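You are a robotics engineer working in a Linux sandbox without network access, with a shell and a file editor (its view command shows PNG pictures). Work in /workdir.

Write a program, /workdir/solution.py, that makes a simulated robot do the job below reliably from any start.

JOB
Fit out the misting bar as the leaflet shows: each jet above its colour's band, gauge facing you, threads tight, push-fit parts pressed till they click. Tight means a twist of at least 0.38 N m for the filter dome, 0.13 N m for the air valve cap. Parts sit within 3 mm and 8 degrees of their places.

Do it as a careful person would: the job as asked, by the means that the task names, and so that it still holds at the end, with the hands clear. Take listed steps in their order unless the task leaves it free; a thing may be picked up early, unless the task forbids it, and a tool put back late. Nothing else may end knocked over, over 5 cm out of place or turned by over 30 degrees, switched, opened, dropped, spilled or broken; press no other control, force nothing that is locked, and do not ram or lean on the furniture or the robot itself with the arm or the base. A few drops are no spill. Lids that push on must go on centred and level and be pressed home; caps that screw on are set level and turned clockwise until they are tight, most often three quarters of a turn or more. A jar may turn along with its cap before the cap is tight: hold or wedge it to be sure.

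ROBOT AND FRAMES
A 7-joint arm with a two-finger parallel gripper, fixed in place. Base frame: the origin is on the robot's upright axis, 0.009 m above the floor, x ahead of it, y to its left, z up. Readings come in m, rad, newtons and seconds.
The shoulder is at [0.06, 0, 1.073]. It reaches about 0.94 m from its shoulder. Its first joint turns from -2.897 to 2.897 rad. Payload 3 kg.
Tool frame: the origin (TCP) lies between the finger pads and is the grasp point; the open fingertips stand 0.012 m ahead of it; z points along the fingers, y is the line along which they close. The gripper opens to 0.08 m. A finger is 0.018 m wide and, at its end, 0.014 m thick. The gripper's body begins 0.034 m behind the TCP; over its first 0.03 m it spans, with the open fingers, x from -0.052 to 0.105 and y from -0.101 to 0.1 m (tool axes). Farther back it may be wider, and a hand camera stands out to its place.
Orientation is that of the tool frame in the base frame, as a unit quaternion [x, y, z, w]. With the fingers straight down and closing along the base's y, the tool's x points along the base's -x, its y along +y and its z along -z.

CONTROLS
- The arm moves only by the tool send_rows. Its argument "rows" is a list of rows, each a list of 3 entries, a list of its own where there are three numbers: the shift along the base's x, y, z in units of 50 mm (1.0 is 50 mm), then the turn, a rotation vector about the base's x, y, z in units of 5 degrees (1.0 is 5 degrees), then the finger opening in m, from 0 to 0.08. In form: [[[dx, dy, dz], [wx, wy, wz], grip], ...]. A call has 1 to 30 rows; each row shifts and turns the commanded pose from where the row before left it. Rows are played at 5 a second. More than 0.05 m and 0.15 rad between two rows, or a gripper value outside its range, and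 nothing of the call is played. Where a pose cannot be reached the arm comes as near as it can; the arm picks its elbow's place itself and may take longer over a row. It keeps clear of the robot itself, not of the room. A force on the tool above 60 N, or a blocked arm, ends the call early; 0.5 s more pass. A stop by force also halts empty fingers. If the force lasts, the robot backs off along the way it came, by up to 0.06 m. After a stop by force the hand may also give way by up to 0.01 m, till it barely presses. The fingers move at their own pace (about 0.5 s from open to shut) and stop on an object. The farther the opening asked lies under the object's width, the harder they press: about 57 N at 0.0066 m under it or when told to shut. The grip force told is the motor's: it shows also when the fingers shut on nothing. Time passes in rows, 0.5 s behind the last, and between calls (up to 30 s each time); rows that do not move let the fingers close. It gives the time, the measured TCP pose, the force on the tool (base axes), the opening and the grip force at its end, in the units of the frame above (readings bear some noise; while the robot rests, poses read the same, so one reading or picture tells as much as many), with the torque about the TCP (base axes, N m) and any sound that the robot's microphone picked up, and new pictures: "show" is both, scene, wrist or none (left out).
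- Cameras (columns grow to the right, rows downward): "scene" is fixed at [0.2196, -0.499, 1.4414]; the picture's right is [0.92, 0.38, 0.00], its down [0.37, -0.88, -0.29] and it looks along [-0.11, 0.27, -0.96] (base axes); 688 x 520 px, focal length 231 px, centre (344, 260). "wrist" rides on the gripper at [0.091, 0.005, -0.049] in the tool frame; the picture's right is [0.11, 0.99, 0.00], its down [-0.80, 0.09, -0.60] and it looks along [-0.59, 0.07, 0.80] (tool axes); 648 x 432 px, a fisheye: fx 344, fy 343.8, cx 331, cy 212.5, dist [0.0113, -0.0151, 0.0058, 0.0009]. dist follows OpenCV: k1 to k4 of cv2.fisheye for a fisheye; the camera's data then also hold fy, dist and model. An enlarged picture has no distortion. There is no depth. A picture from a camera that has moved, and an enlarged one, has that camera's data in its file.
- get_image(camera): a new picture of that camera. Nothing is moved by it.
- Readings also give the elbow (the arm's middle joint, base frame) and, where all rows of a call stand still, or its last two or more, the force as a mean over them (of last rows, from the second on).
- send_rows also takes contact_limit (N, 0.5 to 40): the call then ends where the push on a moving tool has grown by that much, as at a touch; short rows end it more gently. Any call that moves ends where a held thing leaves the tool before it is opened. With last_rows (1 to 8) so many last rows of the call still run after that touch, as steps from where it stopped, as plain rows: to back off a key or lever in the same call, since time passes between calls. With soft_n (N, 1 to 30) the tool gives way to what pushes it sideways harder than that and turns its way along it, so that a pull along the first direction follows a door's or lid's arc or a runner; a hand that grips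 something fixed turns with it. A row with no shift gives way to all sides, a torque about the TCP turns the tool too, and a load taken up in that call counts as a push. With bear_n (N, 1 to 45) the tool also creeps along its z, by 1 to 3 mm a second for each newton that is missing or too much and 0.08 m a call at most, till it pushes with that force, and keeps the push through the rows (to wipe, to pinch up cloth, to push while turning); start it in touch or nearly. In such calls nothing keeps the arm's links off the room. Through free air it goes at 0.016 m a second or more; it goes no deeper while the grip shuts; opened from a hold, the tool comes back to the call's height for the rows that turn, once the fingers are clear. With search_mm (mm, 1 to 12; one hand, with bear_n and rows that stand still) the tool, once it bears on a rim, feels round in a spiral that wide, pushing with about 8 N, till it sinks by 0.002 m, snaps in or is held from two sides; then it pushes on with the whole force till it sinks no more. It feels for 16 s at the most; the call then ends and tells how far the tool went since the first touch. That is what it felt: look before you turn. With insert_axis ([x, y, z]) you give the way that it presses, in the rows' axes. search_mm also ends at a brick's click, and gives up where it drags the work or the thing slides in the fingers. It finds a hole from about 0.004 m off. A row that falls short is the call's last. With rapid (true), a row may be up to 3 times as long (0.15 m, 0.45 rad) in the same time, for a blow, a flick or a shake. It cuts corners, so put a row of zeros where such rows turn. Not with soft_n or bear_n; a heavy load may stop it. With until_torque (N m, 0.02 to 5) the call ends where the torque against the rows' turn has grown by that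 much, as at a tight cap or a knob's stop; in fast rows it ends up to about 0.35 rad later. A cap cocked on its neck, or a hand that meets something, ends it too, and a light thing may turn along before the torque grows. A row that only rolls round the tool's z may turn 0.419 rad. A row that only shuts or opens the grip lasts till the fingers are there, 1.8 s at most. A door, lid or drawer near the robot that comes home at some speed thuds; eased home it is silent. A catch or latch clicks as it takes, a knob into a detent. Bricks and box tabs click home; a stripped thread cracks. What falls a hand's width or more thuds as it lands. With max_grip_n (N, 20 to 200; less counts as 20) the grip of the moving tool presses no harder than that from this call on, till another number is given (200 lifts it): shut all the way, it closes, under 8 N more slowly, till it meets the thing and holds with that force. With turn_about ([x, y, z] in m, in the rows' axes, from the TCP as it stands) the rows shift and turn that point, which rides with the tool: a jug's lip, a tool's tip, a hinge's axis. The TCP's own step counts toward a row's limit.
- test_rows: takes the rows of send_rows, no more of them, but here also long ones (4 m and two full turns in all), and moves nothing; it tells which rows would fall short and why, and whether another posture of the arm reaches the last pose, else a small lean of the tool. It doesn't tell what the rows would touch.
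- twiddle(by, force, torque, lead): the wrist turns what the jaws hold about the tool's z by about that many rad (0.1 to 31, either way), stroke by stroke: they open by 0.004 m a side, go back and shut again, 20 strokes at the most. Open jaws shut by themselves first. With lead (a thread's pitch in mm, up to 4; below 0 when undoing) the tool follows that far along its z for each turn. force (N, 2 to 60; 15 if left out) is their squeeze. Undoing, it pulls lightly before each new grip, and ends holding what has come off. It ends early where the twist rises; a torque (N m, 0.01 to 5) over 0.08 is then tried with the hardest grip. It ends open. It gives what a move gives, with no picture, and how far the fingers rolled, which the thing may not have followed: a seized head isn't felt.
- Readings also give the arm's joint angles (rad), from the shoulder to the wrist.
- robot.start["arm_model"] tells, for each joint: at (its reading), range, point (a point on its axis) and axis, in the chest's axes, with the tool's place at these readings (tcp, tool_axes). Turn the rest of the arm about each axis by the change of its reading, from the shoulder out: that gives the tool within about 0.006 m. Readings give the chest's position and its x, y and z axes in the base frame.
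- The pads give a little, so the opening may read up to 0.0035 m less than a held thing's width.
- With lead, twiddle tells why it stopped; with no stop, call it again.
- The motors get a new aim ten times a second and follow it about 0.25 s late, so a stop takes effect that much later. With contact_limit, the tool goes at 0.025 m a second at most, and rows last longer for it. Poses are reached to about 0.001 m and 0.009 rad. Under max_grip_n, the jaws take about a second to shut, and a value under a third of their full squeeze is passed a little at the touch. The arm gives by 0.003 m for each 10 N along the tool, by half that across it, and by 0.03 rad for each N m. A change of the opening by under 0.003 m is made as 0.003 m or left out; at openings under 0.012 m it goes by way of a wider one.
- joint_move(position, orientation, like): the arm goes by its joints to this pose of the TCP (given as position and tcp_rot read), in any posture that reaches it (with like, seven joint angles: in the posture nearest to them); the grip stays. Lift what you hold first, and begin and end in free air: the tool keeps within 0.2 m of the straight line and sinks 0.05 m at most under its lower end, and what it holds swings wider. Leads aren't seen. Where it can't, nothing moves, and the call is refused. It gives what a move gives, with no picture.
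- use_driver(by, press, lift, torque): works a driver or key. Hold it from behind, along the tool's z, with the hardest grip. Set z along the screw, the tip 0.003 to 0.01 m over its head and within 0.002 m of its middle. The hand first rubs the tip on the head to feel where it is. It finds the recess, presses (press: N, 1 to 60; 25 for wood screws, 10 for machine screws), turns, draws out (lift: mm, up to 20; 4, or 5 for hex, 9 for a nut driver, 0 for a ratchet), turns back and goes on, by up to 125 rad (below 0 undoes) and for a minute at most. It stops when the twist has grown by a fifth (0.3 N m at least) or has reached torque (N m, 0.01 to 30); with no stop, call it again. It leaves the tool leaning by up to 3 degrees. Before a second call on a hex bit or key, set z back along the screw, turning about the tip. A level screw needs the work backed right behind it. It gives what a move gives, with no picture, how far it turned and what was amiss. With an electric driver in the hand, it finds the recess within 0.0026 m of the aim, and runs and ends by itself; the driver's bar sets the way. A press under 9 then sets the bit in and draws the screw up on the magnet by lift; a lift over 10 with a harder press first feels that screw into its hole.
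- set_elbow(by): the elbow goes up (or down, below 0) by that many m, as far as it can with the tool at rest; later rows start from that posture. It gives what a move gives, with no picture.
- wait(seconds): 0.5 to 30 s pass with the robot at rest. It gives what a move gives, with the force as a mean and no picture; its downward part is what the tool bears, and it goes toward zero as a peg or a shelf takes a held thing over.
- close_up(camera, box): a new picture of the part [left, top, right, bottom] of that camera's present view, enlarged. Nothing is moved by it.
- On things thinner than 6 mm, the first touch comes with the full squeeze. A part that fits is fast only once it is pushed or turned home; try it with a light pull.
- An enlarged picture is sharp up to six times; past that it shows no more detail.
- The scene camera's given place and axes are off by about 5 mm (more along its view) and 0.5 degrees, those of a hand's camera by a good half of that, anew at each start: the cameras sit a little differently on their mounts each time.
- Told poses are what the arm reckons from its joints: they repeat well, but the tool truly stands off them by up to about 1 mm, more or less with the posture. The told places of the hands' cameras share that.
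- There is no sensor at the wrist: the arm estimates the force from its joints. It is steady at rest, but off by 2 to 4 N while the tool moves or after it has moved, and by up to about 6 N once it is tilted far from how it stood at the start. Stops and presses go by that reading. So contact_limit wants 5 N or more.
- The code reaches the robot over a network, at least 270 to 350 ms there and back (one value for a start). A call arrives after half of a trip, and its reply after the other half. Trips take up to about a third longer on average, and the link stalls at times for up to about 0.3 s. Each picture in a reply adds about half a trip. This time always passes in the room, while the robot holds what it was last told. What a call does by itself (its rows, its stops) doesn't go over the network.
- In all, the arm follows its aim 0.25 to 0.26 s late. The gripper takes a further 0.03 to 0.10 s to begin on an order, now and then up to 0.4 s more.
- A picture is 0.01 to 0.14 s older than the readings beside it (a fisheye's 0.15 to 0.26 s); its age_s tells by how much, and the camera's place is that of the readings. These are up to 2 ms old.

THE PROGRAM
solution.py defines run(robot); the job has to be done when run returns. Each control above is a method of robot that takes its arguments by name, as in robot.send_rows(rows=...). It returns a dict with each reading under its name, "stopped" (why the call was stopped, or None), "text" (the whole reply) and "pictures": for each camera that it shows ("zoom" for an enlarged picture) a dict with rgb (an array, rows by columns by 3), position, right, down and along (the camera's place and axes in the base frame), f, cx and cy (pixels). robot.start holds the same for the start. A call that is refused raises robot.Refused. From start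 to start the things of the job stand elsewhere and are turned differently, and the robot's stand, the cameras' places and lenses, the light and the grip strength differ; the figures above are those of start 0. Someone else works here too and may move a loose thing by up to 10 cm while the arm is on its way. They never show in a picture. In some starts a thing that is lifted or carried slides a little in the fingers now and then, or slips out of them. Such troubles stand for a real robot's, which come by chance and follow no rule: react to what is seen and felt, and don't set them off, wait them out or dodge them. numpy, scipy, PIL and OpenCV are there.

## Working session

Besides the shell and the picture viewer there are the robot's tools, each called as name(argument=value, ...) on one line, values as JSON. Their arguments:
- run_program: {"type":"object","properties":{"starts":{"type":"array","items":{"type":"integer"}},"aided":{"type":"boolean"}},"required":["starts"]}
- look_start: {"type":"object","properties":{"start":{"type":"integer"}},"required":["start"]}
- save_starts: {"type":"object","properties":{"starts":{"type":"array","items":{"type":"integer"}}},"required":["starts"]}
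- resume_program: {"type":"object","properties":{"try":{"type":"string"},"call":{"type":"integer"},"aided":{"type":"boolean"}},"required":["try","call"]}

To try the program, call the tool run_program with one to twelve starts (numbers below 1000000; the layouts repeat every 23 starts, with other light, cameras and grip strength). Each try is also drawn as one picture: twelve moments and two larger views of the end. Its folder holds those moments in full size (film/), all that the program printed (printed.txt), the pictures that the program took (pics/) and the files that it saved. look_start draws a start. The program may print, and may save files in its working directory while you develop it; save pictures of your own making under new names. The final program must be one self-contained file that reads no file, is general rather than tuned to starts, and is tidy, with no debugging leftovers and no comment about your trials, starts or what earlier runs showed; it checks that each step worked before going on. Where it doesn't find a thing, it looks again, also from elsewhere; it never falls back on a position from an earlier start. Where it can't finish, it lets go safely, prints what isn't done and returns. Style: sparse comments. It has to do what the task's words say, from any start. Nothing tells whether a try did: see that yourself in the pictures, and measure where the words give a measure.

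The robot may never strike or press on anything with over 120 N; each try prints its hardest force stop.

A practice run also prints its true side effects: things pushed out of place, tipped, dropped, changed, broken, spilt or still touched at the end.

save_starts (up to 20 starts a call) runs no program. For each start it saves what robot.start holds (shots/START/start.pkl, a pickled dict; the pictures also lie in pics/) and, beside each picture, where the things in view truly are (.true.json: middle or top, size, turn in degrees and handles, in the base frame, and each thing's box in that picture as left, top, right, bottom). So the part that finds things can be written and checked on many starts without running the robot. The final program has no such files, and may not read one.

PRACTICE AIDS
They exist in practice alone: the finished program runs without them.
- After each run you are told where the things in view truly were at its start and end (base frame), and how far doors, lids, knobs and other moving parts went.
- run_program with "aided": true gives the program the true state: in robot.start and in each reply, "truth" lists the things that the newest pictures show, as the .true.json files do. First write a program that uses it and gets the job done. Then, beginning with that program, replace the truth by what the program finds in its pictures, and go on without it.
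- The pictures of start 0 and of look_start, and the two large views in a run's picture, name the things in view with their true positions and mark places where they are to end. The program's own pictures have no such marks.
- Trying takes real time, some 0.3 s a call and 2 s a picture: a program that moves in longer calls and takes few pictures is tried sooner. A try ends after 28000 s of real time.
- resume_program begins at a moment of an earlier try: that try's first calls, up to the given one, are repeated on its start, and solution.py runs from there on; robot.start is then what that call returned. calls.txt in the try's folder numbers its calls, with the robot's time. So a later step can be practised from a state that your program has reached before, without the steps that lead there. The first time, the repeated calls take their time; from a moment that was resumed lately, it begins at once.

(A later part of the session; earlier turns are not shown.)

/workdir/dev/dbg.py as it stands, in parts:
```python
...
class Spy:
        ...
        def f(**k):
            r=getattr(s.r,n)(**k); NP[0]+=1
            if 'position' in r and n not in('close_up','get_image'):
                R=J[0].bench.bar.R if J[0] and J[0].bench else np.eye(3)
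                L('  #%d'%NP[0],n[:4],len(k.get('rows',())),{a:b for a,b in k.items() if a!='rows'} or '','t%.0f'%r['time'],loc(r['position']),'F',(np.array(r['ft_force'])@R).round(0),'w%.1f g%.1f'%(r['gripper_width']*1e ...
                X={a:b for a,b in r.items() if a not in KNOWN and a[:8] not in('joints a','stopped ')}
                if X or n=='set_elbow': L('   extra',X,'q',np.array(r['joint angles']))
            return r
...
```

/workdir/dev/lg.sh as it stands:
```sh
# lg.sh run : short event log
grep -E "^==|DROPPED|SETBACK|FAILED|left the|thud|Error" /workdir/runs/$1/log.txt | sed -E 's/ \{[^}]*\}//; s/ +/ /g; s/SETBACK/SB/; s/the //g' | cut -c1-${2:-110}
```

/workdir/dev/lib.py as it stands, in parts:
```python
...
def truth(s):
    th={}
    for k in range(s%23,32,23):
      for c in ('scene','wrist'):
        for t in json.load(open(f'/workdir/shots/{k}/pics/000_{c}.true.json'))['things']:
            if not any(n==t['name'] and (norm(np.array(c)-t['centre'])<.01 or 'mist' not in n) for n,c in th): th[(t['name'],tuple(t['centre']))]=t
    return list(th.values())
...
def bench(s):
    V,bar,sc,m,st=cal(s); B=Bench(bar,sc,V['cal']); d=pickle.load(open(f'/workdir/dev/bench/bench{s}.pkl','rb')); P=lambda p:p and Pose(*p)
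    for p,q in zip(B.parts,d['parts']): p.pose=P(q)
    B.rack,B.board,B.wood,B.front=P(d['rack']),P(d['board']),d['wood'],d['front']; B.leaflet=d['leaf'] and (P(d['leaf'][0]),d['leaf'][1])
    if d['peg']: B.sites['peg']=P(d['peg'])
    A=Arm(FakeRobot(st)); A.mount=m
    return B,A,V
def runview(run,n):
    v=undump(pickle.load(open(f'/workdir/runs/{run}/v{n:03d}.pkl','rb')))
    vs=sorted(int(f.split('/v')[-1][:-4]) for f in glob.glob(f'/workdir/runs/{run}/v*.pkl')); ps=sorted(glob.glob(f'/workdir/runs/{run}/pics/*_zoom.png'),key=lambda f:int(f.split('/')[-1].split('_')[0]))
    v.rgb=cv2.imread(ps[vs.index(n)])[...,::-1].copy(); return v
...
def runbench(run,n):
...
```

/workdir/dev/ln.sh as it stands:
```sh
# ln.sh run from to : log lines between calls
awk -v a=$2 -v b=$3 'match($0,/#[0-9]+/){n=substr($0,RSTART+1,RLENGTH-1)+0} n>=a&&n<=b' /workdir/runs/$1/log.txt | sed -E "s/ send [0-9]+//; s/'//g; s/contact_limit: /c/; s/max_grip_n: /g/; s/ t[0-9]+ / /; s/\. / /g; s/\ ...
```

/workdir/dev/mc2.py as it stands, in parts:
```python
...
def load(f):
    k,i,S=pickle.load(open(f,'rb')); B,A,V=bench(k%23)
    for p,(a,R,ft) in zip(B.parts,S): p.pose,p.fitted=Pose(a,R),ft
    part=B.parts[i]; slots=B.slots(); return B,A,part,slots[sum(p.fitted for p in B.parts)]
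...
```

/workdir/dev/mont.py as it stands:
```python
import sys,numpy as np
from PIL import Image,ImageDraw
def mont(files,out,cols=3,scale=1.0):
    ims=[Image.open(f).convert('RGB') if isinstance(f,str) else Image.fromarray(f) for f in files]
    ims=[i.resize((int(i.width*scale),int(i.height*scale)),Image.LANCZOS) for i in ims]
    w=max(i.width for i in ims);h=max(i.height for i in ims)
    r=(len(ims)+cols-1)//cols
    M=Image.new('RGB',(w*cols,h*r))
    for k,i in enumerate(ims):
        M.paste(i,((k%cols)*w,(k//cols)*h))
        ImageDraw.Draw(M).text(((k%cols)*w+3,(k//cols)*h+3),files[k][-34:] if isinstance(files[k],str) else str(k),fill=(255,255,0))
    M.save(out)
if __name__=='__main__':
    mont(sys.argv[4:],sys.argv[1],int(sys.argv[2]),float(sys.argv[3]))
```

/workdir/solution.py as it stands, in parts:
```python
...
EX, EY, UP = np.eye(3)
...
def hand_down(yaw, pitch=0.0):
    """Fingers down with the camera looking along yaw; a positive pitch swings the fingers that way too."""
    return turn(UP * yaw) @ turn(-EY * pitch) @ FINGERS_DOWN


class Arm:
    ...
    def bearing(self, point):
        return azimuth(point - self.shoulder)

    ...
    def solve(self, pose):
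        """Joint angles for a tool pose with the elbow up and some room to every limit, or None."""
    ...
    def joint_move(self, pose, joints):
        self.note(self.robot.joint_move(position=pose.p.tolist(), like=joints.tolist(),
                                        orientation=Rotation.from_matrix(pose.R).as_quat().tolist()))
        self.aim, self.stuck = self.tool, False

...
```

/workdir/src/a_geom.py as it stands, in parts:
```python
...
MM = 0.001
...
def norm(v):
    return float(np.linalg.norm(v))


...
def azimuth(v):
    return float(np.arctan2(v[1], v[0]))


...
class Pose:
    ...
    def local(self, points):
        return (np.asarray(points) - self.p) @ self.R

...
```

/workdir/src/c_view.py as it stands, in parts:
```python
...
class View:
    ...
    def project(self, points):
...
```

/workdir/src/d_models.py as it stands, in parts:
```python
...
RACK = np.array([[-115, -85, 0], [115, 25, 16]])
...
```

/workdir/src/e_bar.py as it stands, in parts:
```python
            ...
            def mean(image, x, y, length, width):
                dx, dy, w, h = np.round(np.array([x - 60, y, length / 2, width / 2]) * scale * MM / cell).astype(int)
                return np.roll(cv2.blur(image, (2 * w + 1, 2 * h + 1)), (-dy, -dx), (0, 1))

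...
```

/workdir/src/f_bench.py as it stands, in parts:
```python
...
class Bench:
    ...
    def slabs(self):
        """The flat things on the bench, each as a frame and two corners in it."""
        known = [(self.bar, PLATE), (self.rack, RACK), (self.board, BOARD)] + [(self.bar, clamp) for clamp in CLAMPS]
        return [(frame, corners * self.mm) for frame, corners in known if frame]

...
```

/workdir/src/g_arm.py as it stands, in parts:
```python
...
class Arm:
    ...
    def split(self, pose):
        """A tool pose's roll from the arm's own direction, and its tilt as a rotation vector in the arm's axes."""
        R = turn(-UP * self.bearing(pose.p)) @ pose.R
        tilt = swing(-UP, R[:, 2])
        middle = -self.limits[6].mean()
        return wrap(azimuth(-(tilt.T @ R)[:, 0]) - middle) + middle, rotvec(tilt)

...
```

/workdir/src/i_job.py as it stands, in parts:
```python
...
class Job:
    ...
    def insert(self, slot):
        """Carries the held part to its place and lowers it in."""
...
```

```bash
cd /workdir && cat src/f_bench.py
```

```text
# ---------------------------------------------------------------- what is on the bench

HUES = {"blue": (222, 25), "green": (138, 25), "orange": (21, 12), "red": (-1, 18), "yellow": (46, 9)}
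STOCK = [("float", "yellow"), ("ring", "red"), ("cartridge", "yellow"), ("cap", "red"), ("dome", "black"),
         ("gauge", "grey")] + [("riser", "black"), ("spreader", "grey")] * 4 + [("jet", c) for c in COLOURS]
FIXED_PLACES = (("float", "valve"), ("ring", "head"), ("cartridge", "head"), ("cap", "valve"), ("dome", "head"),
                ("gauge", "gauge port"))
LYING_PITCH = {"spreader": 0.19, "dome": -0.02}
WORK_AREA = np.array([[-0.56, -0.36], [0.66, 0.26]])
LEAFLET_LEAN = np.radians(31)


def hsv(rgb):
    return cv2.cvtColor(np.float32(rgb).reshape(1, -1, 3), cv2.COLOR_RGB2HSV)[0].T.reshape((3,) + np.shape(rgb)[:-1])


def ramp(x, zero, one):
    return np.clip((x - zero) / (one - zero), 0, 1)


def warmth(rgb):
    return (rgb[..., 0] - rgb[..., 2]) / (rgb[..., 0] + rgb[..., 2] + 0.05)


class Part:
    def __init__(self, kind, colour, shape):
        self.kind, self.colour, self.shape = kind, colour, shape
        self.name = f"{colour} jet" if kind == "jet" else kind
        self.pose = self.hue = self.last = self.safe_at = None
        self.fitted = self.handled = self.cornered = False
        self.setbacks = self.efforts = 0
        self.shunned = []


class Slot:
    """The place of one part: in or on the mouth of its host, a (shape, pose) pair."""

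    def __init__(self, kind, host, mm, name=None):
        self.kind, self.host, self.name = kind, host, name or kind
        self.depth = HANDLING[kind].depth * mm
        self.mouth = host[1](UP * host[0].height)
        self.seat = Pose(self.mouth - UP * self.depth, host[1].R)

    def rise(self, pose):
        """How far a part at that pose stands above the seat; endless if it is not in the mouth."""
        off = pose.p - self.seat.p
        return off[2] if norm(off[:2]) < 3 * MM and off[2] < self.depth and pose.axis[2] > 0.99 else np.inf


class Bench:
    """The bar, the parts and the things round them, as far as they have been seen."""

    def __init__(self, bar, scale, views):
        self.bar, self.mm, self.shapes = bar, MM * scale, make_shapes(scale)
        self.level = bar.p[2]
        self.parts = [Part(kind, colour, self.shapes[kind]) for kind, colour in STOCK]
        self.ports = [Pose(bar(np.array([x, 0, PORT_TOP]) * self.mm), bar.R) for x in PORT_X]
        self.sites = {name: Pose(bar(np.array([x, 0, top]) * self.mm), bar.R) for name, (x, top) in FIXTURES.items()}
        self.rack = self.board = self.leaflet = self.wood = None
        self.front, self.refuted = WORK_AREA[0, 1], []
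        rim = np.array([heading(a) for a in np.arange(12) * np.pi / 6]) * 7 * self.mm
        self.white = self.colour_at([(view, port.p + rim) for view in views for port in self.ports])
        self.bands = self.read_bands(views)

    def slots(self):
        """Every place to be filled, in the leaflet's order."""
        def stacked(kind, below, names):
            return [Slot(kind, (self.shapes[s.kind], s.seat), self.mm, name) for s, name in zip(below, names)]

        fixed = [Slot(kind, (self.shapes[site], self.sites[site]), self.mm) for kind, site in FIXED_PLACES]
        risers = [Slot("riser", (self.shapes["port"], port), self.mm) for port in self.ports]
        jets = stacked("jet", risers, [f"{band} jet" for band in self.bands])
        return fixed + risers + jets + stacked("spreader", jets, [None] * 4)

    @staticmethod
    def colour_at(spots):
        seen = [sample(view.smooth(0.8), view.project(points))[view.inside(view.project(points), 2)
                                                               & ~behind_hand(view, points)] for view, points in spots]
        return np.median(np.concatenate(seen), 0)

    def read_bands(self, views):
        """The band colour of each port; the light shifts all four hues alike."""
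        hues = []
        for port in self.ports:
            spots = [(view, np.array([port.p + (heading(azimuth(view.cam.p - port.p) + a) * 10.8 - UP * 7) * self.mm
                                      for a in np.linspace(-0.7, 0.7, 7)])) for view in views]
            hues.append(hsv(self.colour_at(spots) / self.white)[0])

        def mismatch(order):
            off = wrap(np.radians(np.array(hues) - [HUES[colour][0] for colour in order]))
            return off.var() + 0.1 * off.mean() ** 2

        return min(permutations(COLOURS), key=mismatch)

    def tint(self, colour):
        """A function that tells, from 0 to 1, how much pixels have that colour."""
        def share(rgb):
            rgb = rgb / self.white
            hue, saturation, value = hsv(rgb)
            if colour in HUES:
                middle, width = HUES[colour]
                pale = 0.28 if middle > 90 else np.clip(hsv(self.wood)[1] + 0.04, 0.42, 0.54)
                off = np.abs((hue - middle + 180) % 360 - 180)
                return ramp(off, width + 3, width - 2) * ramp(saturation, pale, pale + 0.13)
            if colour == "black":
                return ramp((rgb[..., 0] - rgb[..., 2]) / (self.wood[0] - self.wood[2]), 0.5, 0.2) * ramp(value, 0.72, 0.5)
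            return ramp(warmth(rgb) / warmth(self.wood), 0.7, 0.1) * ramp(value, 0.35, 0.55)

        return share

    def slabs(self):
        """The flat things on the bench, each as a frame and two corners in it."""
        known = [(self.bar, PLATE), (self.rack, RACK), (self.board, BOARD)] + [(self.bar, clamp) for clamp in CLAMPS]
        return [(frame, corners * self.mm) for frame, corners in known if frame]

    def support(self, point):
        tops = [high[2] for frame, (low, high) in self.slabs()
                if np.all(((frame.local(point) > low) & (frame.local(point) < high))[:2])]
        return self.level + max(tops, default=0)

    def solids(self, *but):
        """The bar's fittings and the parts, as (shape, pose) pairs."""
        return ([(self.shapes["pipe"], self.bar)] + [(self.shapes["port"], port) for port in self.ports]
                + [(self.shapes[name], pose) for name, pose in self.sites.items()]
                + [(part.shape, part.pose) for part in self.parts if part.pose and part not in but])

    def around(self, part, point):
        return [(shape, pose) for shape, pose in self.solids(part) if norm(pose(shape.middle) - point) < shape.reach + 0.1]

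    def holder(self, part, pose):
        """What hides some of a part that stands in the rack or on the peg."""
        foot = HOLDER_LEVEL.get(part.kind, np.inf) * self.mm + self.level
        if pose.axis[2] < 0.9 or abs(pose.p[2] - foot) > 7 * MM:
            return []
        if part.kind == "ring":
            return [(self.shapes["peg"], Pose([*pose.p[:2], foot]))]
        return [(self.shapes["holder"], Pose([*pose.p[:2], self.level]))]

    def likeness(self, view, part, pose, others, by_colour=True):
        """How well the picture bears out that the part is at that pose, from 0 to 1, and how much of it shows."""
        slack = ROUGHNESS.get(part.kind, 0.35 * MM)
        match = Match(view, part.shape, pose, max(MM, 1.5 * slack), others)
        if match.share < 0.3 or match.outline.sum() < 8:
            return 0.0, 0.0
        inside = sample(view.smooth(0.8), match.uv - max(1.2 * MM / match.pixel, 2) * match.n)
        edges = match.support(slack).mean()
        colour = self.tint(part.colour)(inside).mean() / (0.45 if part.kind in ("float", "ring", "cap", "jet") else 0.2)
        stem = match.P[:, 2] < 21 * self.mm
        if part.kind == "gauge" and stem.sum() > 15:  # its mirror sides make weak edges, so the brass stem counts too
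            hue, saturation, _ = hsv(inside[stem] / self.white)
            edges *= 0.7 + 0.55 * ramp(np.mean((np.abs(hue - 44) < 14) & (saturation > hsv(self.wood)[1] + 0.1)), 0.1, 0.4)
        return edges * (min(1, colour) if by_colour else 1), match.share

    def stances(self, part):
        """The ways in which a part can rest: its rotation, and how high its foot is if it is in its holder."""
        upright = [turn(UP * a) for a in np.arange(12) * np.pi / 12] if part.kind == "gauge" else [np.eye(3)]
        ways = [(R, None) for R in upright if part.kind not in ("riser", "jet")]
        if part.kind in HOLDER_LEVEL:
            ways.append((np.eye(3), HOLDER_LEVEL[part.kind] * self.mm))
        if part.kind in ("cap", "dome", "spreader"):
            ways.append((turn(EX * np.pi), None))
        if part.kind == "ring" and part.handled:  # it may hang askew on its peg or on the bar
            askew = [turn(heading(k * np.pi / 6) * tilt) for k in range(12) for tilt in (0.2, 0.42, 0.65)]
            ways += [(R, foot and foot * self.mm) for R in askew for foot in (None, 29, 46, 66)]
        if part.kind != "ring":
            lying = turn(EY * (np.pi / 2 - LYING_PITCH.get(part.kind, 0))) @ turn(UP * np.pi / 2)
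            count = {"riser": 72, "gauge": 72, "dome": 48, "spreader": 16, "cap": 16}.get(part.kind, 24)
            ways += [(turn(UP * a) @ lying, None) for a in np.arange(count) * 2 * np.pi / count]
        return ways

    def resting(self, view, uv, shape, R, foot):
        middle = R @ shape.middle
        if foot is None:
            height = middle[2] - (shape.points @ R[2]).min()
            height += self.support(view.at_height(uv, self.level + height + 4 * MM))
        else:
            height = self.level + foot + middle[2]
        return Pose(view.at_height(uv, height) - middle, R)

    def recognise(self, view, part, uv, radius):
        """The likeliest pose of the part within radius of that pixel, with its likeness."""
        shape = part.shape
        point = view.at_height(uv, self.level + shape.reach)
        others = [(s, p) for s, p in self.solids(part)
                  if norm(p(s.middle) - point) < s.reach + shape.reach + radius + 0.06]
        hunt = Hunt(view, shape, point, radius, None if part.colour == "grey" else self.tint(part.colour))
        tries = [(*hunt.best(self.resting(view, uv, shape, *way)), way) for way in self.stances(part)]
        tries.sort(key=lambda t: -t[0])
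        best, spread = (0.0, None), np.array([3 * MM, 3 * MM, 1.5 * MM, 0.06, 0.06, 0.15])
        for score, spot, way in tries[:4] + [t for t in tries[4:] if t[2][0][2, 2] > 0.99][:2]:
            if score < max(0.14, 0.65 * tries[0][0]):
                continue
            start = self.resting(view, spot, shape, *way)
            round_it = others + self.holder(part, start)
            askew = part.kind == "ring" and start.axis[2] < 0.99
            pose = fit([view], shape, start, spread * (1 + 2 * askew), round_it, COARSE)
            likeness, share = self.likeness(view, part, pose, round_it)
            likeness *= min(1, 0.7 + share ** 2) * (1 - 0.08 * askew - 0.25 * (part.kind == "gauge" and start.axis[2] > 0.9))
            if likeness > best[0] and abs((pose(shape.middle) - start(shape.middle))[2]) < 0.012:
                best = (likeness, pose)
        return best

    def confirm(self, view, part, pose):
        """The part's pose in a close view, given where it should be, or None."""
        middle = pose(part.shape.middle)
        others = self.around(part, middle) + self.holder(part, pose)
        starts = [pose]
        if part.kind == "jet" and pose.axis[2] < 0.7:
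            starts.append(pose.turned(turn(UP * np.pi), pose(UP * 16 * self.mm)))
        fits = [fit([view], part.shape, start, [3 * MM, 3 * MM, MM, 0.05, 0.05, 0.15], others, COARSE) for start in starts]
        if part.kind == "gauge" and abs(pose.R[2, 1]) > 0.9:  # its mirror rim hardly shows, so try it dead flat too
            R = swing(fits[0].R[:, 1], UP * np.sign(pose.R[2, 1])) @ fits[0].R
            flat = self.resting(view, view.project(fits[0](part.shape.middle)), part.shape, R, None)
            fits.append(fit([view], part.shape, flat, [2 * MM, 2 * MM, 0.1 * MM, 1e-4, 1e-4, 0.1], others, COARSE))
        best = max([(self.likeness(view, part, found, others, part.kind != "spreader")[0], found) for found in fits],
                   key=lambda b: b[0])
        if best[0] < 0.8:
            best = max(best, self.recognise(view, part, view.project(middle), 0.016), key=lambda b: b[0])
        self.score = best
        if best[0] < 0.52:
            return None
        flipped = part.kind == "gauge" and best[1].R[:, 1] @ pose.R[:, 1] < 0
        return best[1] * Pose(R=turn(UP * np.pi * flipped))

    def in_mouth(self, view, part, seat):
        """The part's pose if it stands on or straight above the seat, or None."""
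        others = self.around(part, seat.p)
        axes = turn(UP * azimuth(seat.p - view.cam.p))
        fits = [fit([view], part.shape, seat.shifted(UP * rise * MM), [1e-6, 1.5 * MM, 2 * MM, 0.02, 0.01, 0.1], others, FINE, axes)
                for rise in (0, 2.5, 5, 7.5, 10)]
        best = max([(self.likeness(view, part, found, others)[0], found) for found in fits], key=lambda b: b[0])
        self.score = best
        return best[1] if best[0] > (0.8 if part.kind == "ring" else 0.6) else None

    def in_fingers(self, view, part, pose, by_colour):
        """The pose of a held part that may have slid or swung from where it was gripped, or None."""
        tool, others, best = view.tool, self.around(part, pose.p), (0.5, None)
        loose = 0.08 if part.kind in ("gauge", "spreader", "ring") else 0.02
        for tip, drop in product((0, 0.25, -0.25, 0.6, -0.6), (0, 5 * MM, -5 * MM, 10 * MM)):
            start = pose.turned(turn(tool.R[:, 1] * tip), tool(UP * PAD_NOTCH[2])).shifted(-UP * drop)
            for reaches, play in ((FINE, 0.002), (COARSE, 0.1)):
                found = fit([view], part.shape, start, [2 * MM, 0.5 * MM, 2 * MM, loose, play, loose], others, reaches, tool.R)
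                score = self.likeness(view, part, found, others, by_colour)[0] - 0.3 * angle(found.axis, pose.axis)
                best = max(best, (score, found), key=lambda b: b[0])
            if best[0] > 0.8:
                break
        return best[1]

    def borne_out(self, views, part, pose):
        """The part's mean likeness in those of the views that show its place, or 1 if none does."""
        others = self.solids(part) + self.holder(part, pose)
        scores = [self.likeness(view, part, fit([view], part.shape, pose, [1.5 * MM] * 3 + [0.04] * 3, others,
                                                (3.5 * MM,) + FINE), others)
                  for view in views if view.inside(view.project(pose(part.shape.middle)), 35)]
        likeness, share = np.array(scores + [(1, 0.01)]).T
        return np.average(likeness, weights=share ** 2)

    def blobs(self, view, part):
        """Patches of the part's colour and size that no known thing accounts for: (strength, pixel)."""
        step = 3
        uv = np.stack(np.meshgrid(*[np.arange(1, n, step) for n in view.size]), -1)
        rgb = sample(view.smooth(1.5), uv)
        colour = self.tint(part.colour)(rgb).astype(np.float32)
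        if part.colour == "grey":
            colour *= np.minimum(rgb.mean(2) / np.median(rgb), 1.5)
        points = view.at_height(uv, self.level + part.shape.reach)
        on_bar = self.bar.local(points)[..., :2]
        free = np.all((on_bar > (WORK_AREA[0, 0], self.front - 0.012)) & (on_bar < WORK_AREA[1]), -1)
        free[free] = ~behind_hand(view, points[free])
        free = free.astype(np.uint8)
        clouds = [pose(shape.points[::5]) for shape, pose in self.solids() if shape is not self.shapes["peg"]]
        for cloud in clouds + [self.leaflet_face(0.03)]:
            cloud = cloud[unit(cloud - view.cam.p) @ view.cam.axis > 0.3]
            if len(cloud) > 2:
                cv2.fillConvexPoly(free, cv2.convexHull(np.int32(view.project(cloud) / step)), 0)
        free = cv2.erode(free, None)
        size = 0.7 * part.shape.radius / view.pixel(points[len(points) // 2, points.shape[1] // 2]) / step
        colour *= free if part.colour != "grey" else 1
        contrast = cv2.GaussianBlur(colour, (0, 0), size) - cv2.GaussianBlur(colour, (0, 0), 2.5 * size)
        contrast = contrast * (free | (part.kind == "ring")) / {"ring": 0.25, "cartridge": 0.5}.get(part.kind, 1)
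        found = []
        while len(found) < 10:
            _, strength, _, spot = cv2.minMaxLoc(contrast)
            if strength < 0.07:
                break
            found.append((strength, uv[spot[::-1]]))
            cv2.circle(contrast, spot, int(2.5 * size) + 2, 0, -1)
        if part.kind == "spreader":  # grey on grey makes no patch
            plate = view.project(self.bar([np.array([x, y, 20]) * self.mm for x in range(-195, 315, 36) for y in (-32, 32)]))
            found += [(0.1, spot) for spot in plate[view.inside(plate, 60)]]
        if part.kind == "riser":  # they stand in a row
            row = [p.pose(p.shape.middle) for p in self.parts if p.kind == "riser" and p.pose and not p.fitted]
            beside = [view.project(a + unit(b - a) * side * self.mm) for a, b in zip(row, row[1:] + row[:1]) for side in (-60, 60)]
            found += [(0.24, spot) for spot in beside if view.inside(spot, 40)]
        return found

    def search(self, views):
        """Looks in the views for the parts whose place is not known."""
        for weakest, enough in ((0.25, 0.72), (0.07, 0.6)):
            tried = {}
            for part in sorted(self.parts, key=lambda p: SEARCH_ORDER.index(p.kind)):
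                if part.pose:
                    continue
                if part.name not in tried:
                    blobs = [(strength * view.centrality(uv), view, uv)
                             for view in views for strength, uv in self.blobs(view, part) if strength > weakest]
                    tried[part.name] = iter(sorted(blobs, key=lambda b: -b[0])[:120 if part.kind == "spreader" else 25])
                for _, view, uv in tried[part.name]:
                    if any(other.pose and other.name == part.name and view.covers(other, uv) for other in self.parts):
                        continue
                    likeness, pose = self.recognise(view, part, uv, max(part.shape.reach, 0.02))
                    needed = enough + 0.12 * (part.kind == "spreader")
                    plain = likeness > 0.75 and part.colour != "grey"
                    if (likeness > needed and not self.taken(part, pose)
                            and (bo := self.borne_out([] if plain else [v for v in views if v is not view], part, pose)) > needed - 0.1):
                        part.pose, part.seen = pose, (likeness, view, bo)
                        if part.kind == "gauge":
                            self.find_dial(views, part)
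                        break
        self.tell_red_from_orange(views)

    def review(self, views):
        """Forgets the places of loose parts that are no longer there, and looks for all that are missing."""
        for part in self.parts:
            if part.pose and not part.fitted and self.borne_out(views, part, part.pose) < 0.35:
                part.last, part.pose = part.pose.p, None
        self.search(views)

    def tell_red_from_orange(self, views):
        jets = [part for part in self.parts if part.name in ("orange jet", "red jet")]
        for jet in jets:
            if jet.pose and jet.hue is None:
                body = jet.pose(jet.shape.points[::7] * [0.6, 0.6, 0.2] + UP * 13 * self.mm)
                jet.hue = wrap(np.radians(hsv(self.colour_at([(view, body) for view in views]) / self.white)[0]))
        orange, red = jets
        if orange.pose and red.pose and orange.hue < red.hue:
            orange.pose, orange.hue, red.pose, red.hue = red.pose, red.hue, orange.pose, orange.hue

    def taken(self, part, pose):
        """Whether something else is already there, or close looks have shown that the part isn't."""
        points, middle = pose(part.shape.points[::3]), pose(part.shape.middle)
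        if sum(kind == part.kind and norm(place - middle) < 8 * MM for kind, place in self.refuted) > 1:
            return True
        for shape, other in self.solids(part):
            if norm(other(shape.middle) - middle) < shape.reach + part.shape.reach:
                inside = (shape.crossings(other.local(points), np.ones(3)) > 0).sum(1) % 2
                if inside.mean() > (0.08 if part.kind == "spreader" else 0.3):
                    return True
        return any(other.pose and other is not part and not other.fitted
                   and norm(other.pose(other.shape.middle) - middle) < 0.012 for other in self.parts)

    def find_dial(self, views, gauge):
        """Turns the gauge's frame so that the face with the marks on it looks along -y."""
        centre = GAUGE_CENTRE * self.mm
        sights = [(unit(gauge.pose.local(view.cam.p) - centre)[1], view) for view in views
                  if view.inside(view.project(gauge.pose(centre)), 30)]
        side, view = max(sights, key=lambda s: abs(s[0]), default=(0, None))
        if abs(side) < 0.3:
            return
        x, z = np.meshgrid(*[np.arange(-17, 17, 0.5)] * 2)
        face = gauge.pose(centre + np.stack([x, 0 * x + 11 * np.sign(side), z], -1) * self.mm)
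        grey = cv2.GaussianBlur(sample(view.smooth(0.8), view.project(face)).mean(2), (0, 0), 0.8)
        marks = 1 - grey / (cv2.morphologyEx(grey, cv2.MORPH_CLOSE, np.ones((11, 11))) + 1e-6)
        self.marks = (side, np.percentile(marks[np.hypot(x, z) < 14], 90))
        if (self.marks[1] > 0.07) == (side > 0):
            gauge.pose = gauge.pose * Pose(R=turn(UP * np.pi))

    def leaflet_face(self, step):
        if self.leaflet is None:
            return np.zeros((0, 3))
        frame, width = self.leaflet
        x, z = np.meshgrid(np.linspace(0, width, int(width / step) + 2), np.arange(0, 0.38, step))
        return frame(np.stack([x, z * np.tan(LEAFLET_LEAN), z], -1).reshape(-1, 3))

    def map_top(self, views):
        """Finds the colour of the bench top, its front edge and the foot of the leaflet."""
        cell, low, high = 4 * MM, np.array([-0.45, -0.45]), (0.55, 0.32)
        plans = [plan_view(view, self.bar, low, high, cell) for view in views]
        x, y = np.meshgrid(np.arange(low[0], high[0], cell), np.arange(low[1], high[1], cell))
        self.wood = np.median(np.concatenate([rgb[seen & (np.abs(y + 0.08) < 0.15)] for rgb, seen in plans]), 0) / self.white
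        seen = np.any([seen for _, seen in plans], 0)
        wood = np.any([seen & (warmth(rgb / self.white) > 0.55 * warmth(self.wood)) for rgb, seen in plans], 0)
        self.front = y[np.argmax(wood.sum(1) > 0.6 * seen.sum(1) + 10), 0]
        paper = np.float32(np.where(wood, -1, seen & (y > PLATE[1, 1] * self.mm + 0.008)))
        best, middle = 0.7, tuple((np.array([0.06, 0.13]) - low) / cell)
        for yaw in np.arange(-30, 31):
            warp = cv2.getRotationMatrix2D(middle, float(yaw), 1)
            level = cv2.warpAffine(paper, warp, paper.shape[::-1])
            band = cv2.blur(level, (91, 5))
            _, score, _, (u, v) = cv2.minMaxLoc(band[6:] - band[:-6])
            if score > best:
                gaps = np.flatnonzero(np.r_[True, level[v + 4:v + 10, 1:-1].mean(0) < -0.3, True])
                left, right = min(gaps[gaps <= u].max(), u - 45), max(gaps[gaps >= u].min(), u + 45)
                corner = cv2.invertAffineTransform(warp) @ [left, v + 3, 1] * cell + low
                best = score
                self.leaflet = (self.bar * Pose([*corner, 0], turn(UP * np.radians(yaw))), (right - left) * cell)

    def map_holders(self, views):
        """Places the rack by the risers that stand in it, and the ring's board by the hole beside the ring."""
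        def standing(kind):
            return [p.pose.p for p in self.parts if p.kind == kind and p.pose and self.holder(p, p.pose)]

        feet = sorted(standing("riser"), key=lambda p: p @ self.bar.R[:, 0])
        if len(feet) == 4:
            self.rack = Pose([*np.mean(feet, 0)[:2], self.level], turn(UP * azimuth(feet[-1] - feet[0])))
        for foot in standing("ring"):
            def darkness(yaw):
                hole = Pose([*foot[:2], self.level], turn(UP * yaw))(BOARD_HOLE * self.mm)
                rim = np.array([heading(a) for a in np.arange(8) * np.pi / 4]) * self.mm
                spots = [[(view, hole + r * rim) for view in views] for r in (2.5, 12)]
                return np.nan_to_num(self.colour_at(spots[0]).mean() / self.colour_at(spots[1]).mean(), nan=1)

            yaws = np.radians(np.arange(0, 360, 1.5))
            dark = np.array([darkness(yaw) for yaw in yaws])
            yaw = yaws[np.argmin(sum(np.roll(dark, k) for k in range(-2, 3)))]
            self.board = Pose([*foot[:2], self.level], turn(UP * yaw))
            self.sites["peg"] = Pose(self.board(UP * HOLDER_LEVEL["ring"] * self.mm))
```

```bash
cd /workdir && cat > /tmp/r.py <<'E'
import sys; sys.path.insert(0,'/workdir/dev')
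from lib import *
run='054_start153'
ns=sorted(int(f.split('/s')[-1][:-4]) for f in glob.glob(f'/workdir/runs/{run}/s[0-9]*.pkl'))
last=None
for n in ns:
    d=pickle.load(open(f'/workdir/runs/{run}/s{n:03d}.pkl','rb'))
    r=Pose(*d['rack']); c=r(RACK.mean(0)*d['sc']*MM)
    if last is None or norm(c-last)>1e-4: print(n,c,np.degrees(azimuth(r.R[:,0])),d['sc'])
    last=c
B,A=runbench(run,457); v=runview(run,459)
im=v.rgb.copy()
for fr,(lo,hi) in B.slabs():
    C=[[lo[0],lo[1],hi[2]],[hi[0],lo[1],hi[2]],hi,[lo[0],hi[1],hi[2]]]
    for a,b in zip(C,C[1:]+C[:1]):
        for u in np.linspace(0,1,200):
            p=v.project(fr(np.array(a)*(1-u)+np.array(b)*u))
            if np.abs(p).max()<2000: cv2.circle(im,(int(p[0]),int(p[1])),1,(0,255,0),-1)
cv2.imwrite('/tmp/a.png',im[...,::-1])
E
python /tmp/r.py; grep -n -i "block" runs/054_start153/*.txt | head
```

```text
53 [0.4924 0.3392 0.7506] -46.40350636260015 1.004517951826461
```

View /tmp/a.png

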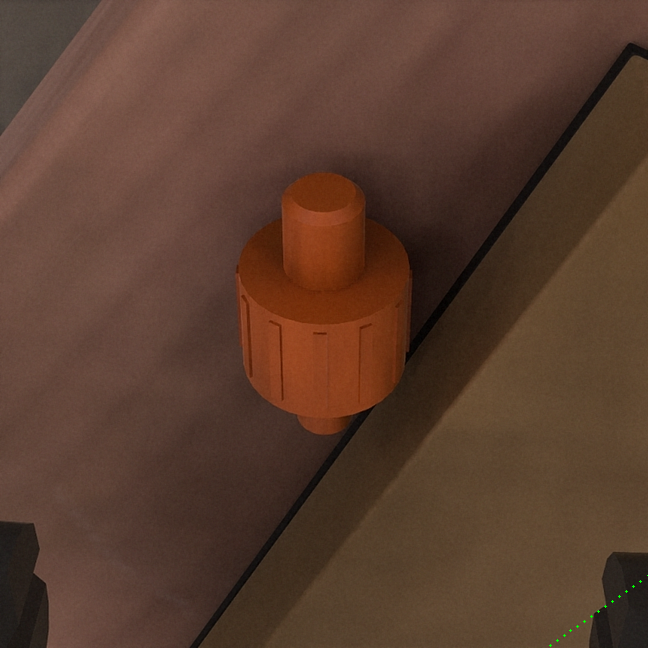

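```bash
cd /workdir && cat > /tmp/r2.py <<'E'
import sys; sys.path.insert(0,'/workdir/dev')
from lib import *
for s in range(23):
    B,A,V=bench(s)
    T=[t for t in truth(s) if 'parts block' in t['name']]
    if not T: print(s,'no'); continue
    t=T[0]; c=B.rack.local(np.array(t['centre']))/B.mm
    print(s,c.round(1),np.array(t['size'])/B.mm if 'size' in t else t, round(B.mm/MM,3))
E
python /tmp/r2.py
```

```text
0 no
1 no
2 no
3 no
4 no
5 no
6 no
7 no
8 no
9 no
10 no
11 no
12 no
13 no
14 no
15 no
16 no
17 no
18 no
19 no
20 no
21 no
22 no
```

```bash
cd /workdir && cat > /tmp/r2.py <<'E'
import sys; sys.path.insert(0,'/workdir/dev')
from lib import *
print([ (t['name'],t['centre']) for t in truth(15)])
B,A,V=bench(15); print(B.rack(RACK.mean(0)*B.mm),np.degrees(azimuth(B.rack.R[:,0])))
E
python /tmp/r2.py; sh dev/lg.sh 054_start153 | head -40; ls runs/054_start153 | grep -v "^[dvs][0-9]"
```

```text
[('seal ring', [0.131, 0.633, 0.77]), ('valve float', [0.546, 0.187, 0.76]), ('mesh cartridge', [0.292, 0.666, 0.773]), ('filter dome', [0.217, 0.807, 0.768]), ('air valve cap', [0.631, 0.358, 0.763]), ('small pressure gauge', [0.75, 0.269, 0.753]), ('mist riser', [0.452, 0.425, 0.787]), ('mist riser', [0.493, 0.381, 0.787]), ('mist riser', [0.535, 0.338, 0.787]), ('mist riser', [0.577, 0.294, 0.787]), ('blue jet', [0.452, 0.532, 0.751]), ('orange jet', [0.378, 0.311, 0.751]), ('green jet', [0.598, 0.149, 0.751]), ('red jet', [0.567, 0.382, 0.751]), ('mist spreader', [0.33, 0.424, 0.752]), ('mist spreader', [0.388, 0.487, 0.752])]
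[0.4919 0.3396 0.7504] -46.089465311827745
== #53 slot 0 float [ 370.3 -212.5 -0.5] tilt 0.2 az 113
== #67 slot 1 ring [-238.3 -232.8 25.8] tilt 3.5 az 138
 #86 send 2 t196 [-238.5 -232.6 29.1] F [ 1. 1. -2.] w51.5 g48.7 stopped in row 2: held thing left tool 
== #110 slot 2 cartridge [-157.7 -88.6 -0.4] tilt 0.4 az 119
 #117 send 9 t253 [-146.5 -45. 143.3] F [-0. -0. -2.] w36.7 g0.0 thud 
DROPPED #118 cartridge [-152.2 -66.6 143.8]
SB check_hold cartridge has slipped out of fingers
== #122 slot 2 cartridge None
== #143 slot 3 cap [297.2 -35.3 7.1] tilt 0.5 az -63
== #160 slot 3 cap [261.1 0.1 74.4] tilt 0.4 az -119
== #168 slot 4 dome [-282.9 -61.6 24.8] tilt 90.5 az 162
== #180 slot 4 dome [-148.5 -117.8 26.4] tilt 91.1 az -167
== #195 slot 4 dome [-136.2 0.2 68.6] tilt 0.7 az -51
== #203 slot 5 gauge [420.2 -27.9 4.1] tilt 82.8 az 47
DROPPED #211 gauge [472.6 -32.4 34.7]
SB check_hold gauge has slipped out of fingers
== #215 slot 5 gauge None
== #228 slot 5 gauge [495.5 -48. 11. ] tilt 90.0 az 157
== #243 slot 5 gauge [-66. -0.3 47.4] tilt 0.5 az 17
== #267 slot 6 riser [ 129. -126.2 5.2] tilt 0.2 az -52
DROPPED #275 riser [ 64.7 -63.3 148.8]
SB check_hold riser has slipped out of fingers
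== #279 slot 6 riser [ 189.5 -123.7 5.2] tilt 0.1 az -134
DROPPED #287 riser [ 94.9 -62.1 148.8]
SB check_hold riser has slipped out of fingers
== #291 slot 6 riser [ 249.8 -121.3 5.2] tilt 0.2 az -171
== #307 slot 7 riser [ 309.9 -118.3 5.5] tilt 0.2 az -20
== #323 slot 8 riser None
== #336 slot 8 riser [ -31. -192.9 8. ] tilt 90.0 az -111
== #354 slot 9 riser [ 113.5 -100.7 7. ] tilt 89.7 az 28
SB advance fingers did not get riser
== #363 slot 9 riser [112.9 -99.7 5.2] tilt 87.8 az 27
== #378 slot 9 riser [ -25.9 -195.2 8. ] tilt 90.0 az -119
== #396 slot 10 blue jet [ 36.5 -68.9 6.8] tilt 88.4 az 30
SB sight blue jet is not where it was expected
== #401 slot 10 blue jet None
== #433 slot 10 blue jet [-133.5 -132.3 8.6] tilt 90.0 az -30
== #457 slot 11 orange jet [ 153.7 -266.3 8.4] tilt 94.0 az 36
SB advance fingers met something on their way down
== #464 slot 11 orange jet [ 154.7 -266.1 8.6] tilt 90.1 az 37
calls.txt
film
film.png
log.txt
pics
printed.txt
solution.py
```

```bash
cd /workdir && sh dev/ln.sh 054_start153 354 378 | grep -v extra; echo; sh dev/ln.sh 054_start153 267 274| grep -v extra
```

```text
 seat#354 riser 0.95 [130.3 0 45.3] tilt 0.1 az -7 moved [-0.3 0 0.1]
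FILLED riser
== #354 slot 9 riser [ 113.5 -100.7 7 ] tilt 89.7 az 28
 #355 [159.3 -74.6 67 ] F [ 0 -1 -1] w70.0 g0.1 
 #356 set_ 0 {by: 0.3} [158.9 -74.5 67.3] F [ 0 1 -1] w70.0 g0.0 
 sight#357 riser 0.84 [112.9 -99.7 5.2] tilt 87.8 az 27 moved [-0.6 1 -1.8]
 #358 [159.1 -74.3 55.1] F [ 3 -1 -1] w70.0 g0.0 
 #359 {c9} [159.2 -74.2 12.9] F [ 0 -1 -1] w70.0 g0.0 
 #360 {g20} [158.7 -74 13.2] F [ 0 4 -1] w29.0 g14.4 
SB advance fingers did not get riser
 #361 [158 -73.2 12.7] F [-1 1 -1] w19.8 g15.4 
 #362 {g200} [158.8 -73.6 12.8] F [ 1 -1 -1] w29.7 g0.0 
 #363 {c20} [158.1 -73.7 45.2] F [ 1 -1 -1] w29.7 g0.1 
== #363 slot 9 riser [112.9 -99.7 5.2] tilt 87.8 az 27
 #364 [158.4 -73.8 103 ] F [ 1 -3 -1] w29.7 g0.1 
 #365 [151.8 -73.6 68.1] F [ 1 -1 -0] w79.6 g0.0 
 sight#366 riser 0.87 [ 127.4 -132.6 7.8] tilt 92.0 az 63 moved [ 14.5 -32.9 2.6]
 #367 [160 -68.9 69.6] F [ 1 -1 -0] w44.7 g0.1 
 sight#368 riser 0.90 [ 126 -133 4.9] tilt 88.4 az 61 moved [-1.4 -0.4 -2.9]
 #369 [159.9 -72 57.6] F [ 2 -1 -1] w22.7 g0.2 
 #370 {c9} [159.5 -72 15.1] F [ 2 -2 -0] w22.7 g0.2 
 #371 {g200} [159.6 -71.9 15.1] F [ 2 -2 -0] w15.0 g52.6 
 #372 {c40} [159.6 -72.3 39.5] F [ 1 -1 -1] w15.0 g53.1 
 #373 [ -43 -243 108.2] F [ 2 -1 -1] w15.0 g52.8 
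 #374 [ -59 -256.9 36.4] F [ 1 -1 -0] w15.0 g52.8 
 hold#375 riser 0.88 d [ 0.46 0.07 -1.65] rot [-0.14 0.9 -0.51] grip [2.2 0.07 6.46]
 #376 {c7} [ -59 -256.9 16.3] F [ 1 1 -0] w15.0 g53.1 
 #377 {g200} [ -59 -256.8 16.4] F [ 0 1 -0] w25.1 g0.1 
 #378 [ -59.2 -257.2 61.1] F [ 1 -1 -2] w25.1 g0.0 
== #378 slot 9 riser [ -25.9 -195.2 8 ] tilt 90.0 az -119

== #267 slot 6 riser [ 129 -126.2 5.2] tilt 0.2 az -52
 #268 [ 128.6 -126.3 134.4] F [ 0 0 -3] w44.9 g0.1 
 sight#269 riser 0.96 [ 129.3 -126.4 5.2] tilt 0.1 az -63 moved [ 0.3 -0.2 0 ]
 #270 [ 128.8 -127 122.1] F [-0 -1 -2] w31.9 g0.1 
 #271 {c9} [ 128.9 -126.4 79.5] F [ 1 0 -1] w31.9 g0.1 
 #272 {g200} [ 128.7 -126.5 79.7] F [ 1 -0 -0] w14.7 g53.3 
 #273 {c40} [ 129.2 -126.2 103.7] F [ 2 1 -2] w14.7 g52.7 
 #274 [ 45.8 -45.4 148.3] F [ 2 -1 -1] w22.7 g0.1 
```

```bash
cd /workdir && cat dev/build.py
cat src/*.py > solution.py; cat >> solution.py <<'E'

def run(robot):
    np.set_printoptions(precision=2,suppress=True,linewidth=200)
    arm=Arm(robot); arm.opening=0
    print(arm.limits.T, arm.joints, arm.tool.p, arm.split(arm.tool), arm.solve(arm.tool))
    goal=Pose(arm.tool.p+UP*0.03, hand_down(arm.bearing(arm.tool.p)))
    try:
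        arm.joint_move(goal, arm.solve(goal)); print('ok',arm.joints)
    except robot.Refused as e: print('refused',e)
E
```

```text
import sys,glob
# build.py [state.pkl|-] [slots...]
s=''.join(open(f).read() for f in sorted(glob.glob('/workdir/src/*.py')))+open('/workdir/dev/dbg.py').read()
a=sys.argv[1:]
if a and a[0]!='-': s+='STATE=%r\n'%open(a[0],'rb').read()
if a[1:]: s+='ONLY=%r\n'%[int(x) for x in a[1:]]
import os
if os.environ.get('FAULTS'): s+='FAULTS=%s; ONLY=ONLY or (None if STATE else list(range(18)))\n'%os.environ['FAULTS']
open('/workdir/solution.py','w').write(s); compile(s,'s','exec')
```

resume_program(try="054_start144", call=630)

```text
start 144: the program ran to its end; ended at 1780 s after 2 calls; force stops 1, the hardest at 60 N; side effects: mb jet is still touched; picture: runs/055_start144/film.png
truly, at the start (base frame, m): seal ring middle [0.167, 0.579, 0.759], turned 95.0 degrees; valve float middle [0.084, 0.56, 0.751], turned -94.0 degrees; mesh cartridge middle [0.206, 0.659, 0.762], turned 42.0 degrees; filter dome middle [0.161, 0.709, 0.757], turned 23.0 degrees; air valve cap middle [0.705, 0.212, 0.746], turned 139.0 degrees; small pressure gauge middle [0.299, 0.461, 0.744], turned 175.0 degrees; mist riser middle [0.396, 0.363, 0.775], turned -131.0 degrees; mist riser middle [0.412, 0.31, 0.775], turned 2.0 degrees; mist riser middle [0.429, 0.256, 0.775], turned 145.0 degrees; mist riser middle [0.446, 0.203, 0.775], turned 136.0 degrees; blue jet middle [0.393, 0.53, 0.749], turned 68.0 degrees; orange jet middle [0.184, 0.436, 0.742], turned 93.0 degrees; green jet middle [0.647, 0.3, 0.742], turned -135.0 degrees; red jet middle [0.682, 0.327, 0.742], turned 127.0 degrees; mist spreader middle [0.446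, 0.364, 0.743], turned 28.0 degrees; mist spreader middle [0.587, 0.166, 0.743], turned -162.0 degrees
truly, at the end (base frame, m): seal ring middle [0.33, 0.661, 0.79], turned 141.0 degrees; filter dome middle [0.33, 0.661, 0.822], turned 42.0 degrees; air valve cap middle [0.548, 0.364, 0.809], turned -176.0 degrees; small pressure gauge middle [0.369, 0.608, 0.808], turned -54.0 degrees; mist riser middle [0.405, 0.559, 0.813], turned -126.0 degrees; mist riser middle [0.441, 0.511, 0.813], turned 23.0 degrees; mist riser middle [0.512, 0.413, 0.813], turned -132.0 degrees; mist riser middle [0.477, 0.462, 0.813], turned 156.0 degrees; blue jet middle [0.34, 0.416, 0.869], turned -85.0 degrees; green jet middle [0.647, 0.3, 0.742], turned -135.0 degrees; red jet middle [0.682, 0.327, 0.742], turned 127.0 degrees; mist spreader middle [0.209, 0.588, 0.743], turned -8.0 degrees; mist spreader middle [0.587, 0.166, 0.743], turned -162.0 degrees; mist spreader middle [0.299, 0.55, 0.743], turned -137.0 degrees; mist spreader middle [0.116, 0.666, 0.743], turned -155.0 degrees; misting parts block middle [0.392, 0.274, 0.741], turned -73.0 degrees
[[-2.86 -1.73 -2.86  0.1  -2.86 -0.58 -3.65]
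 [ 2.86  1.73  2.86  3.04  2.86  3.12  2.08]] [ 1.77  0.56 -0.38  2.28  1.74 -0.57 -3.63] [0.34 0.41 0.88] (np.float64(2.2932323680386864), array([-0.59, -0.53,  0.  ])) [ 1.36  0.19 -0.29  2.47 -1.63  0.56 -0.71]
refused it found no way there; nothing moved
```

```bash
cd /workdir && grep -n -B1 "at its end" runs/052_start117/log.txt | sed -E "s/out of reach, approached as far as the arm can//; s/\(1 is at the shoulder\)//; s/ +/ /g" | cut -c1-190 | head -24; for d in runs/0{38,44,49,52,54}_*; do n=$(grep -c "at its end" $d/log.txt); [ $n -gt 0 ] && echo $d $n; done
```

```text
538- #493 send 30 t1130 [-100.4 -113.2 77.4] F [-3. 1. 2.] w13.2 g39.6 
539: extra {'': 'row 26 (row 26: joint 5, 7 at its end ; short by 0.002 m and 0.122 rad)'} q [ 0.16 0.77 0.93 2.08 2.85 -0.23 2.09]
--
542- #495 send 8 {'contact_limit': 20} t1133 [ -99.3 -114.6 98.8] F [-1. 3. 1.] w13.2 g40.5 
543: extra {'': 'row 6 (row 6: joint 5, 7 at its end ; short by 0.006 m and 0.017 rad)'} q [ 0.11 0.74 0.99 2.09 2.85 -0.26 2.08]
544- #496 send 30 t1134 [ -98.1 -114.7 100.1] F [-2. 1. 2.] w13.2 g40.7 
545: extra {'': 'row 3 (row 3: joint 5, 7 at its end ; short by 0.008 m and 0.052 rad)'} q [ 0.1 0.76 0.99 2.08 2.85 -0.28 2.08]
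--
547- #498 send 8 {'contact_limit': 20} t1138 [ -96.2 -116.2 121.7] F [-2. 1. 0.] w13.2 g39.4 
548: extra {'': 'row 6 (row 6: joint 5, 7 at its end ; short by 0.006 m and 0.017 rad)'} q [ 0.05 0.74 1.05 2.08 2.87 -0.32 2.06]
549- #499 send 18 t1139 [ -95.4 -115.9 122.4] F [-2. -0. -0.] w13.2 g39.8 
550: extra {'': 'row 3 (row 3: joint 5, 7 at its end ; short by 0.016 m and 0.105 rad)'} q [ 0.05 0.74 1.06 2.08 2.86 -0.32 2.06]
--
552- #501 send 8 {'contact_limit': 20} t1142 [ -93.5 -117.4 144.4] F [-2. 1. 0.] w13.2 g40.5 
553: extra {'': 'row 6 (row 6: joint 5, 7 at its end ; short by 0.006 m and 0.017 rad)'} q [-0.01 0.72 1.11 2.08 2.88 -0.36 2.05]
554- #502 send 19 t1144 [ -93.1 -117.7 144.9] F [-1. 0. 0.] w13.2 g40.0 
555: extra {'': 'row 3 (row 3: joint 5, 7 at its end ; short by 0.013 m and 0.087 rad)'} q [-0.01 0.72 1.11 2.08 2.88 -0.36 2.05]
--
558- #504 send 8 {'contact_limit': 20} t1147 [ -91.5 -118.5 162.5] F [-2. 1. 1.] w13.2 g39.7 
559: extra {'': 'row 5 (row 5: joint 5, 7 at its end ; short by 0.006 m and 0.017 rad)'} q [-0.04 0.71 1.16 2.07 2.88 -0.41 2.06]
560- #505 send 19 t1148 [ -90.4 -119.2 162.5] F [-2. 3. 1.] w13.2 g39.9 
561: extra {'': 'row 3 (row 3: joint 5, 7 at its end ; short by 0.011 m and 0.087 rad)'} q [-0.04 0.71 1.16 2.07 2.88 -0.41 2.06]
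--
563- #507 send 8 {'contact_limit': 20} t1152 [ -89.1 -120.5 180.1] F [-1. 1. 1.] w13.2 g39.5 
runs/049_start97 8
runs/052_start117 20
runs/054_start144 28
```

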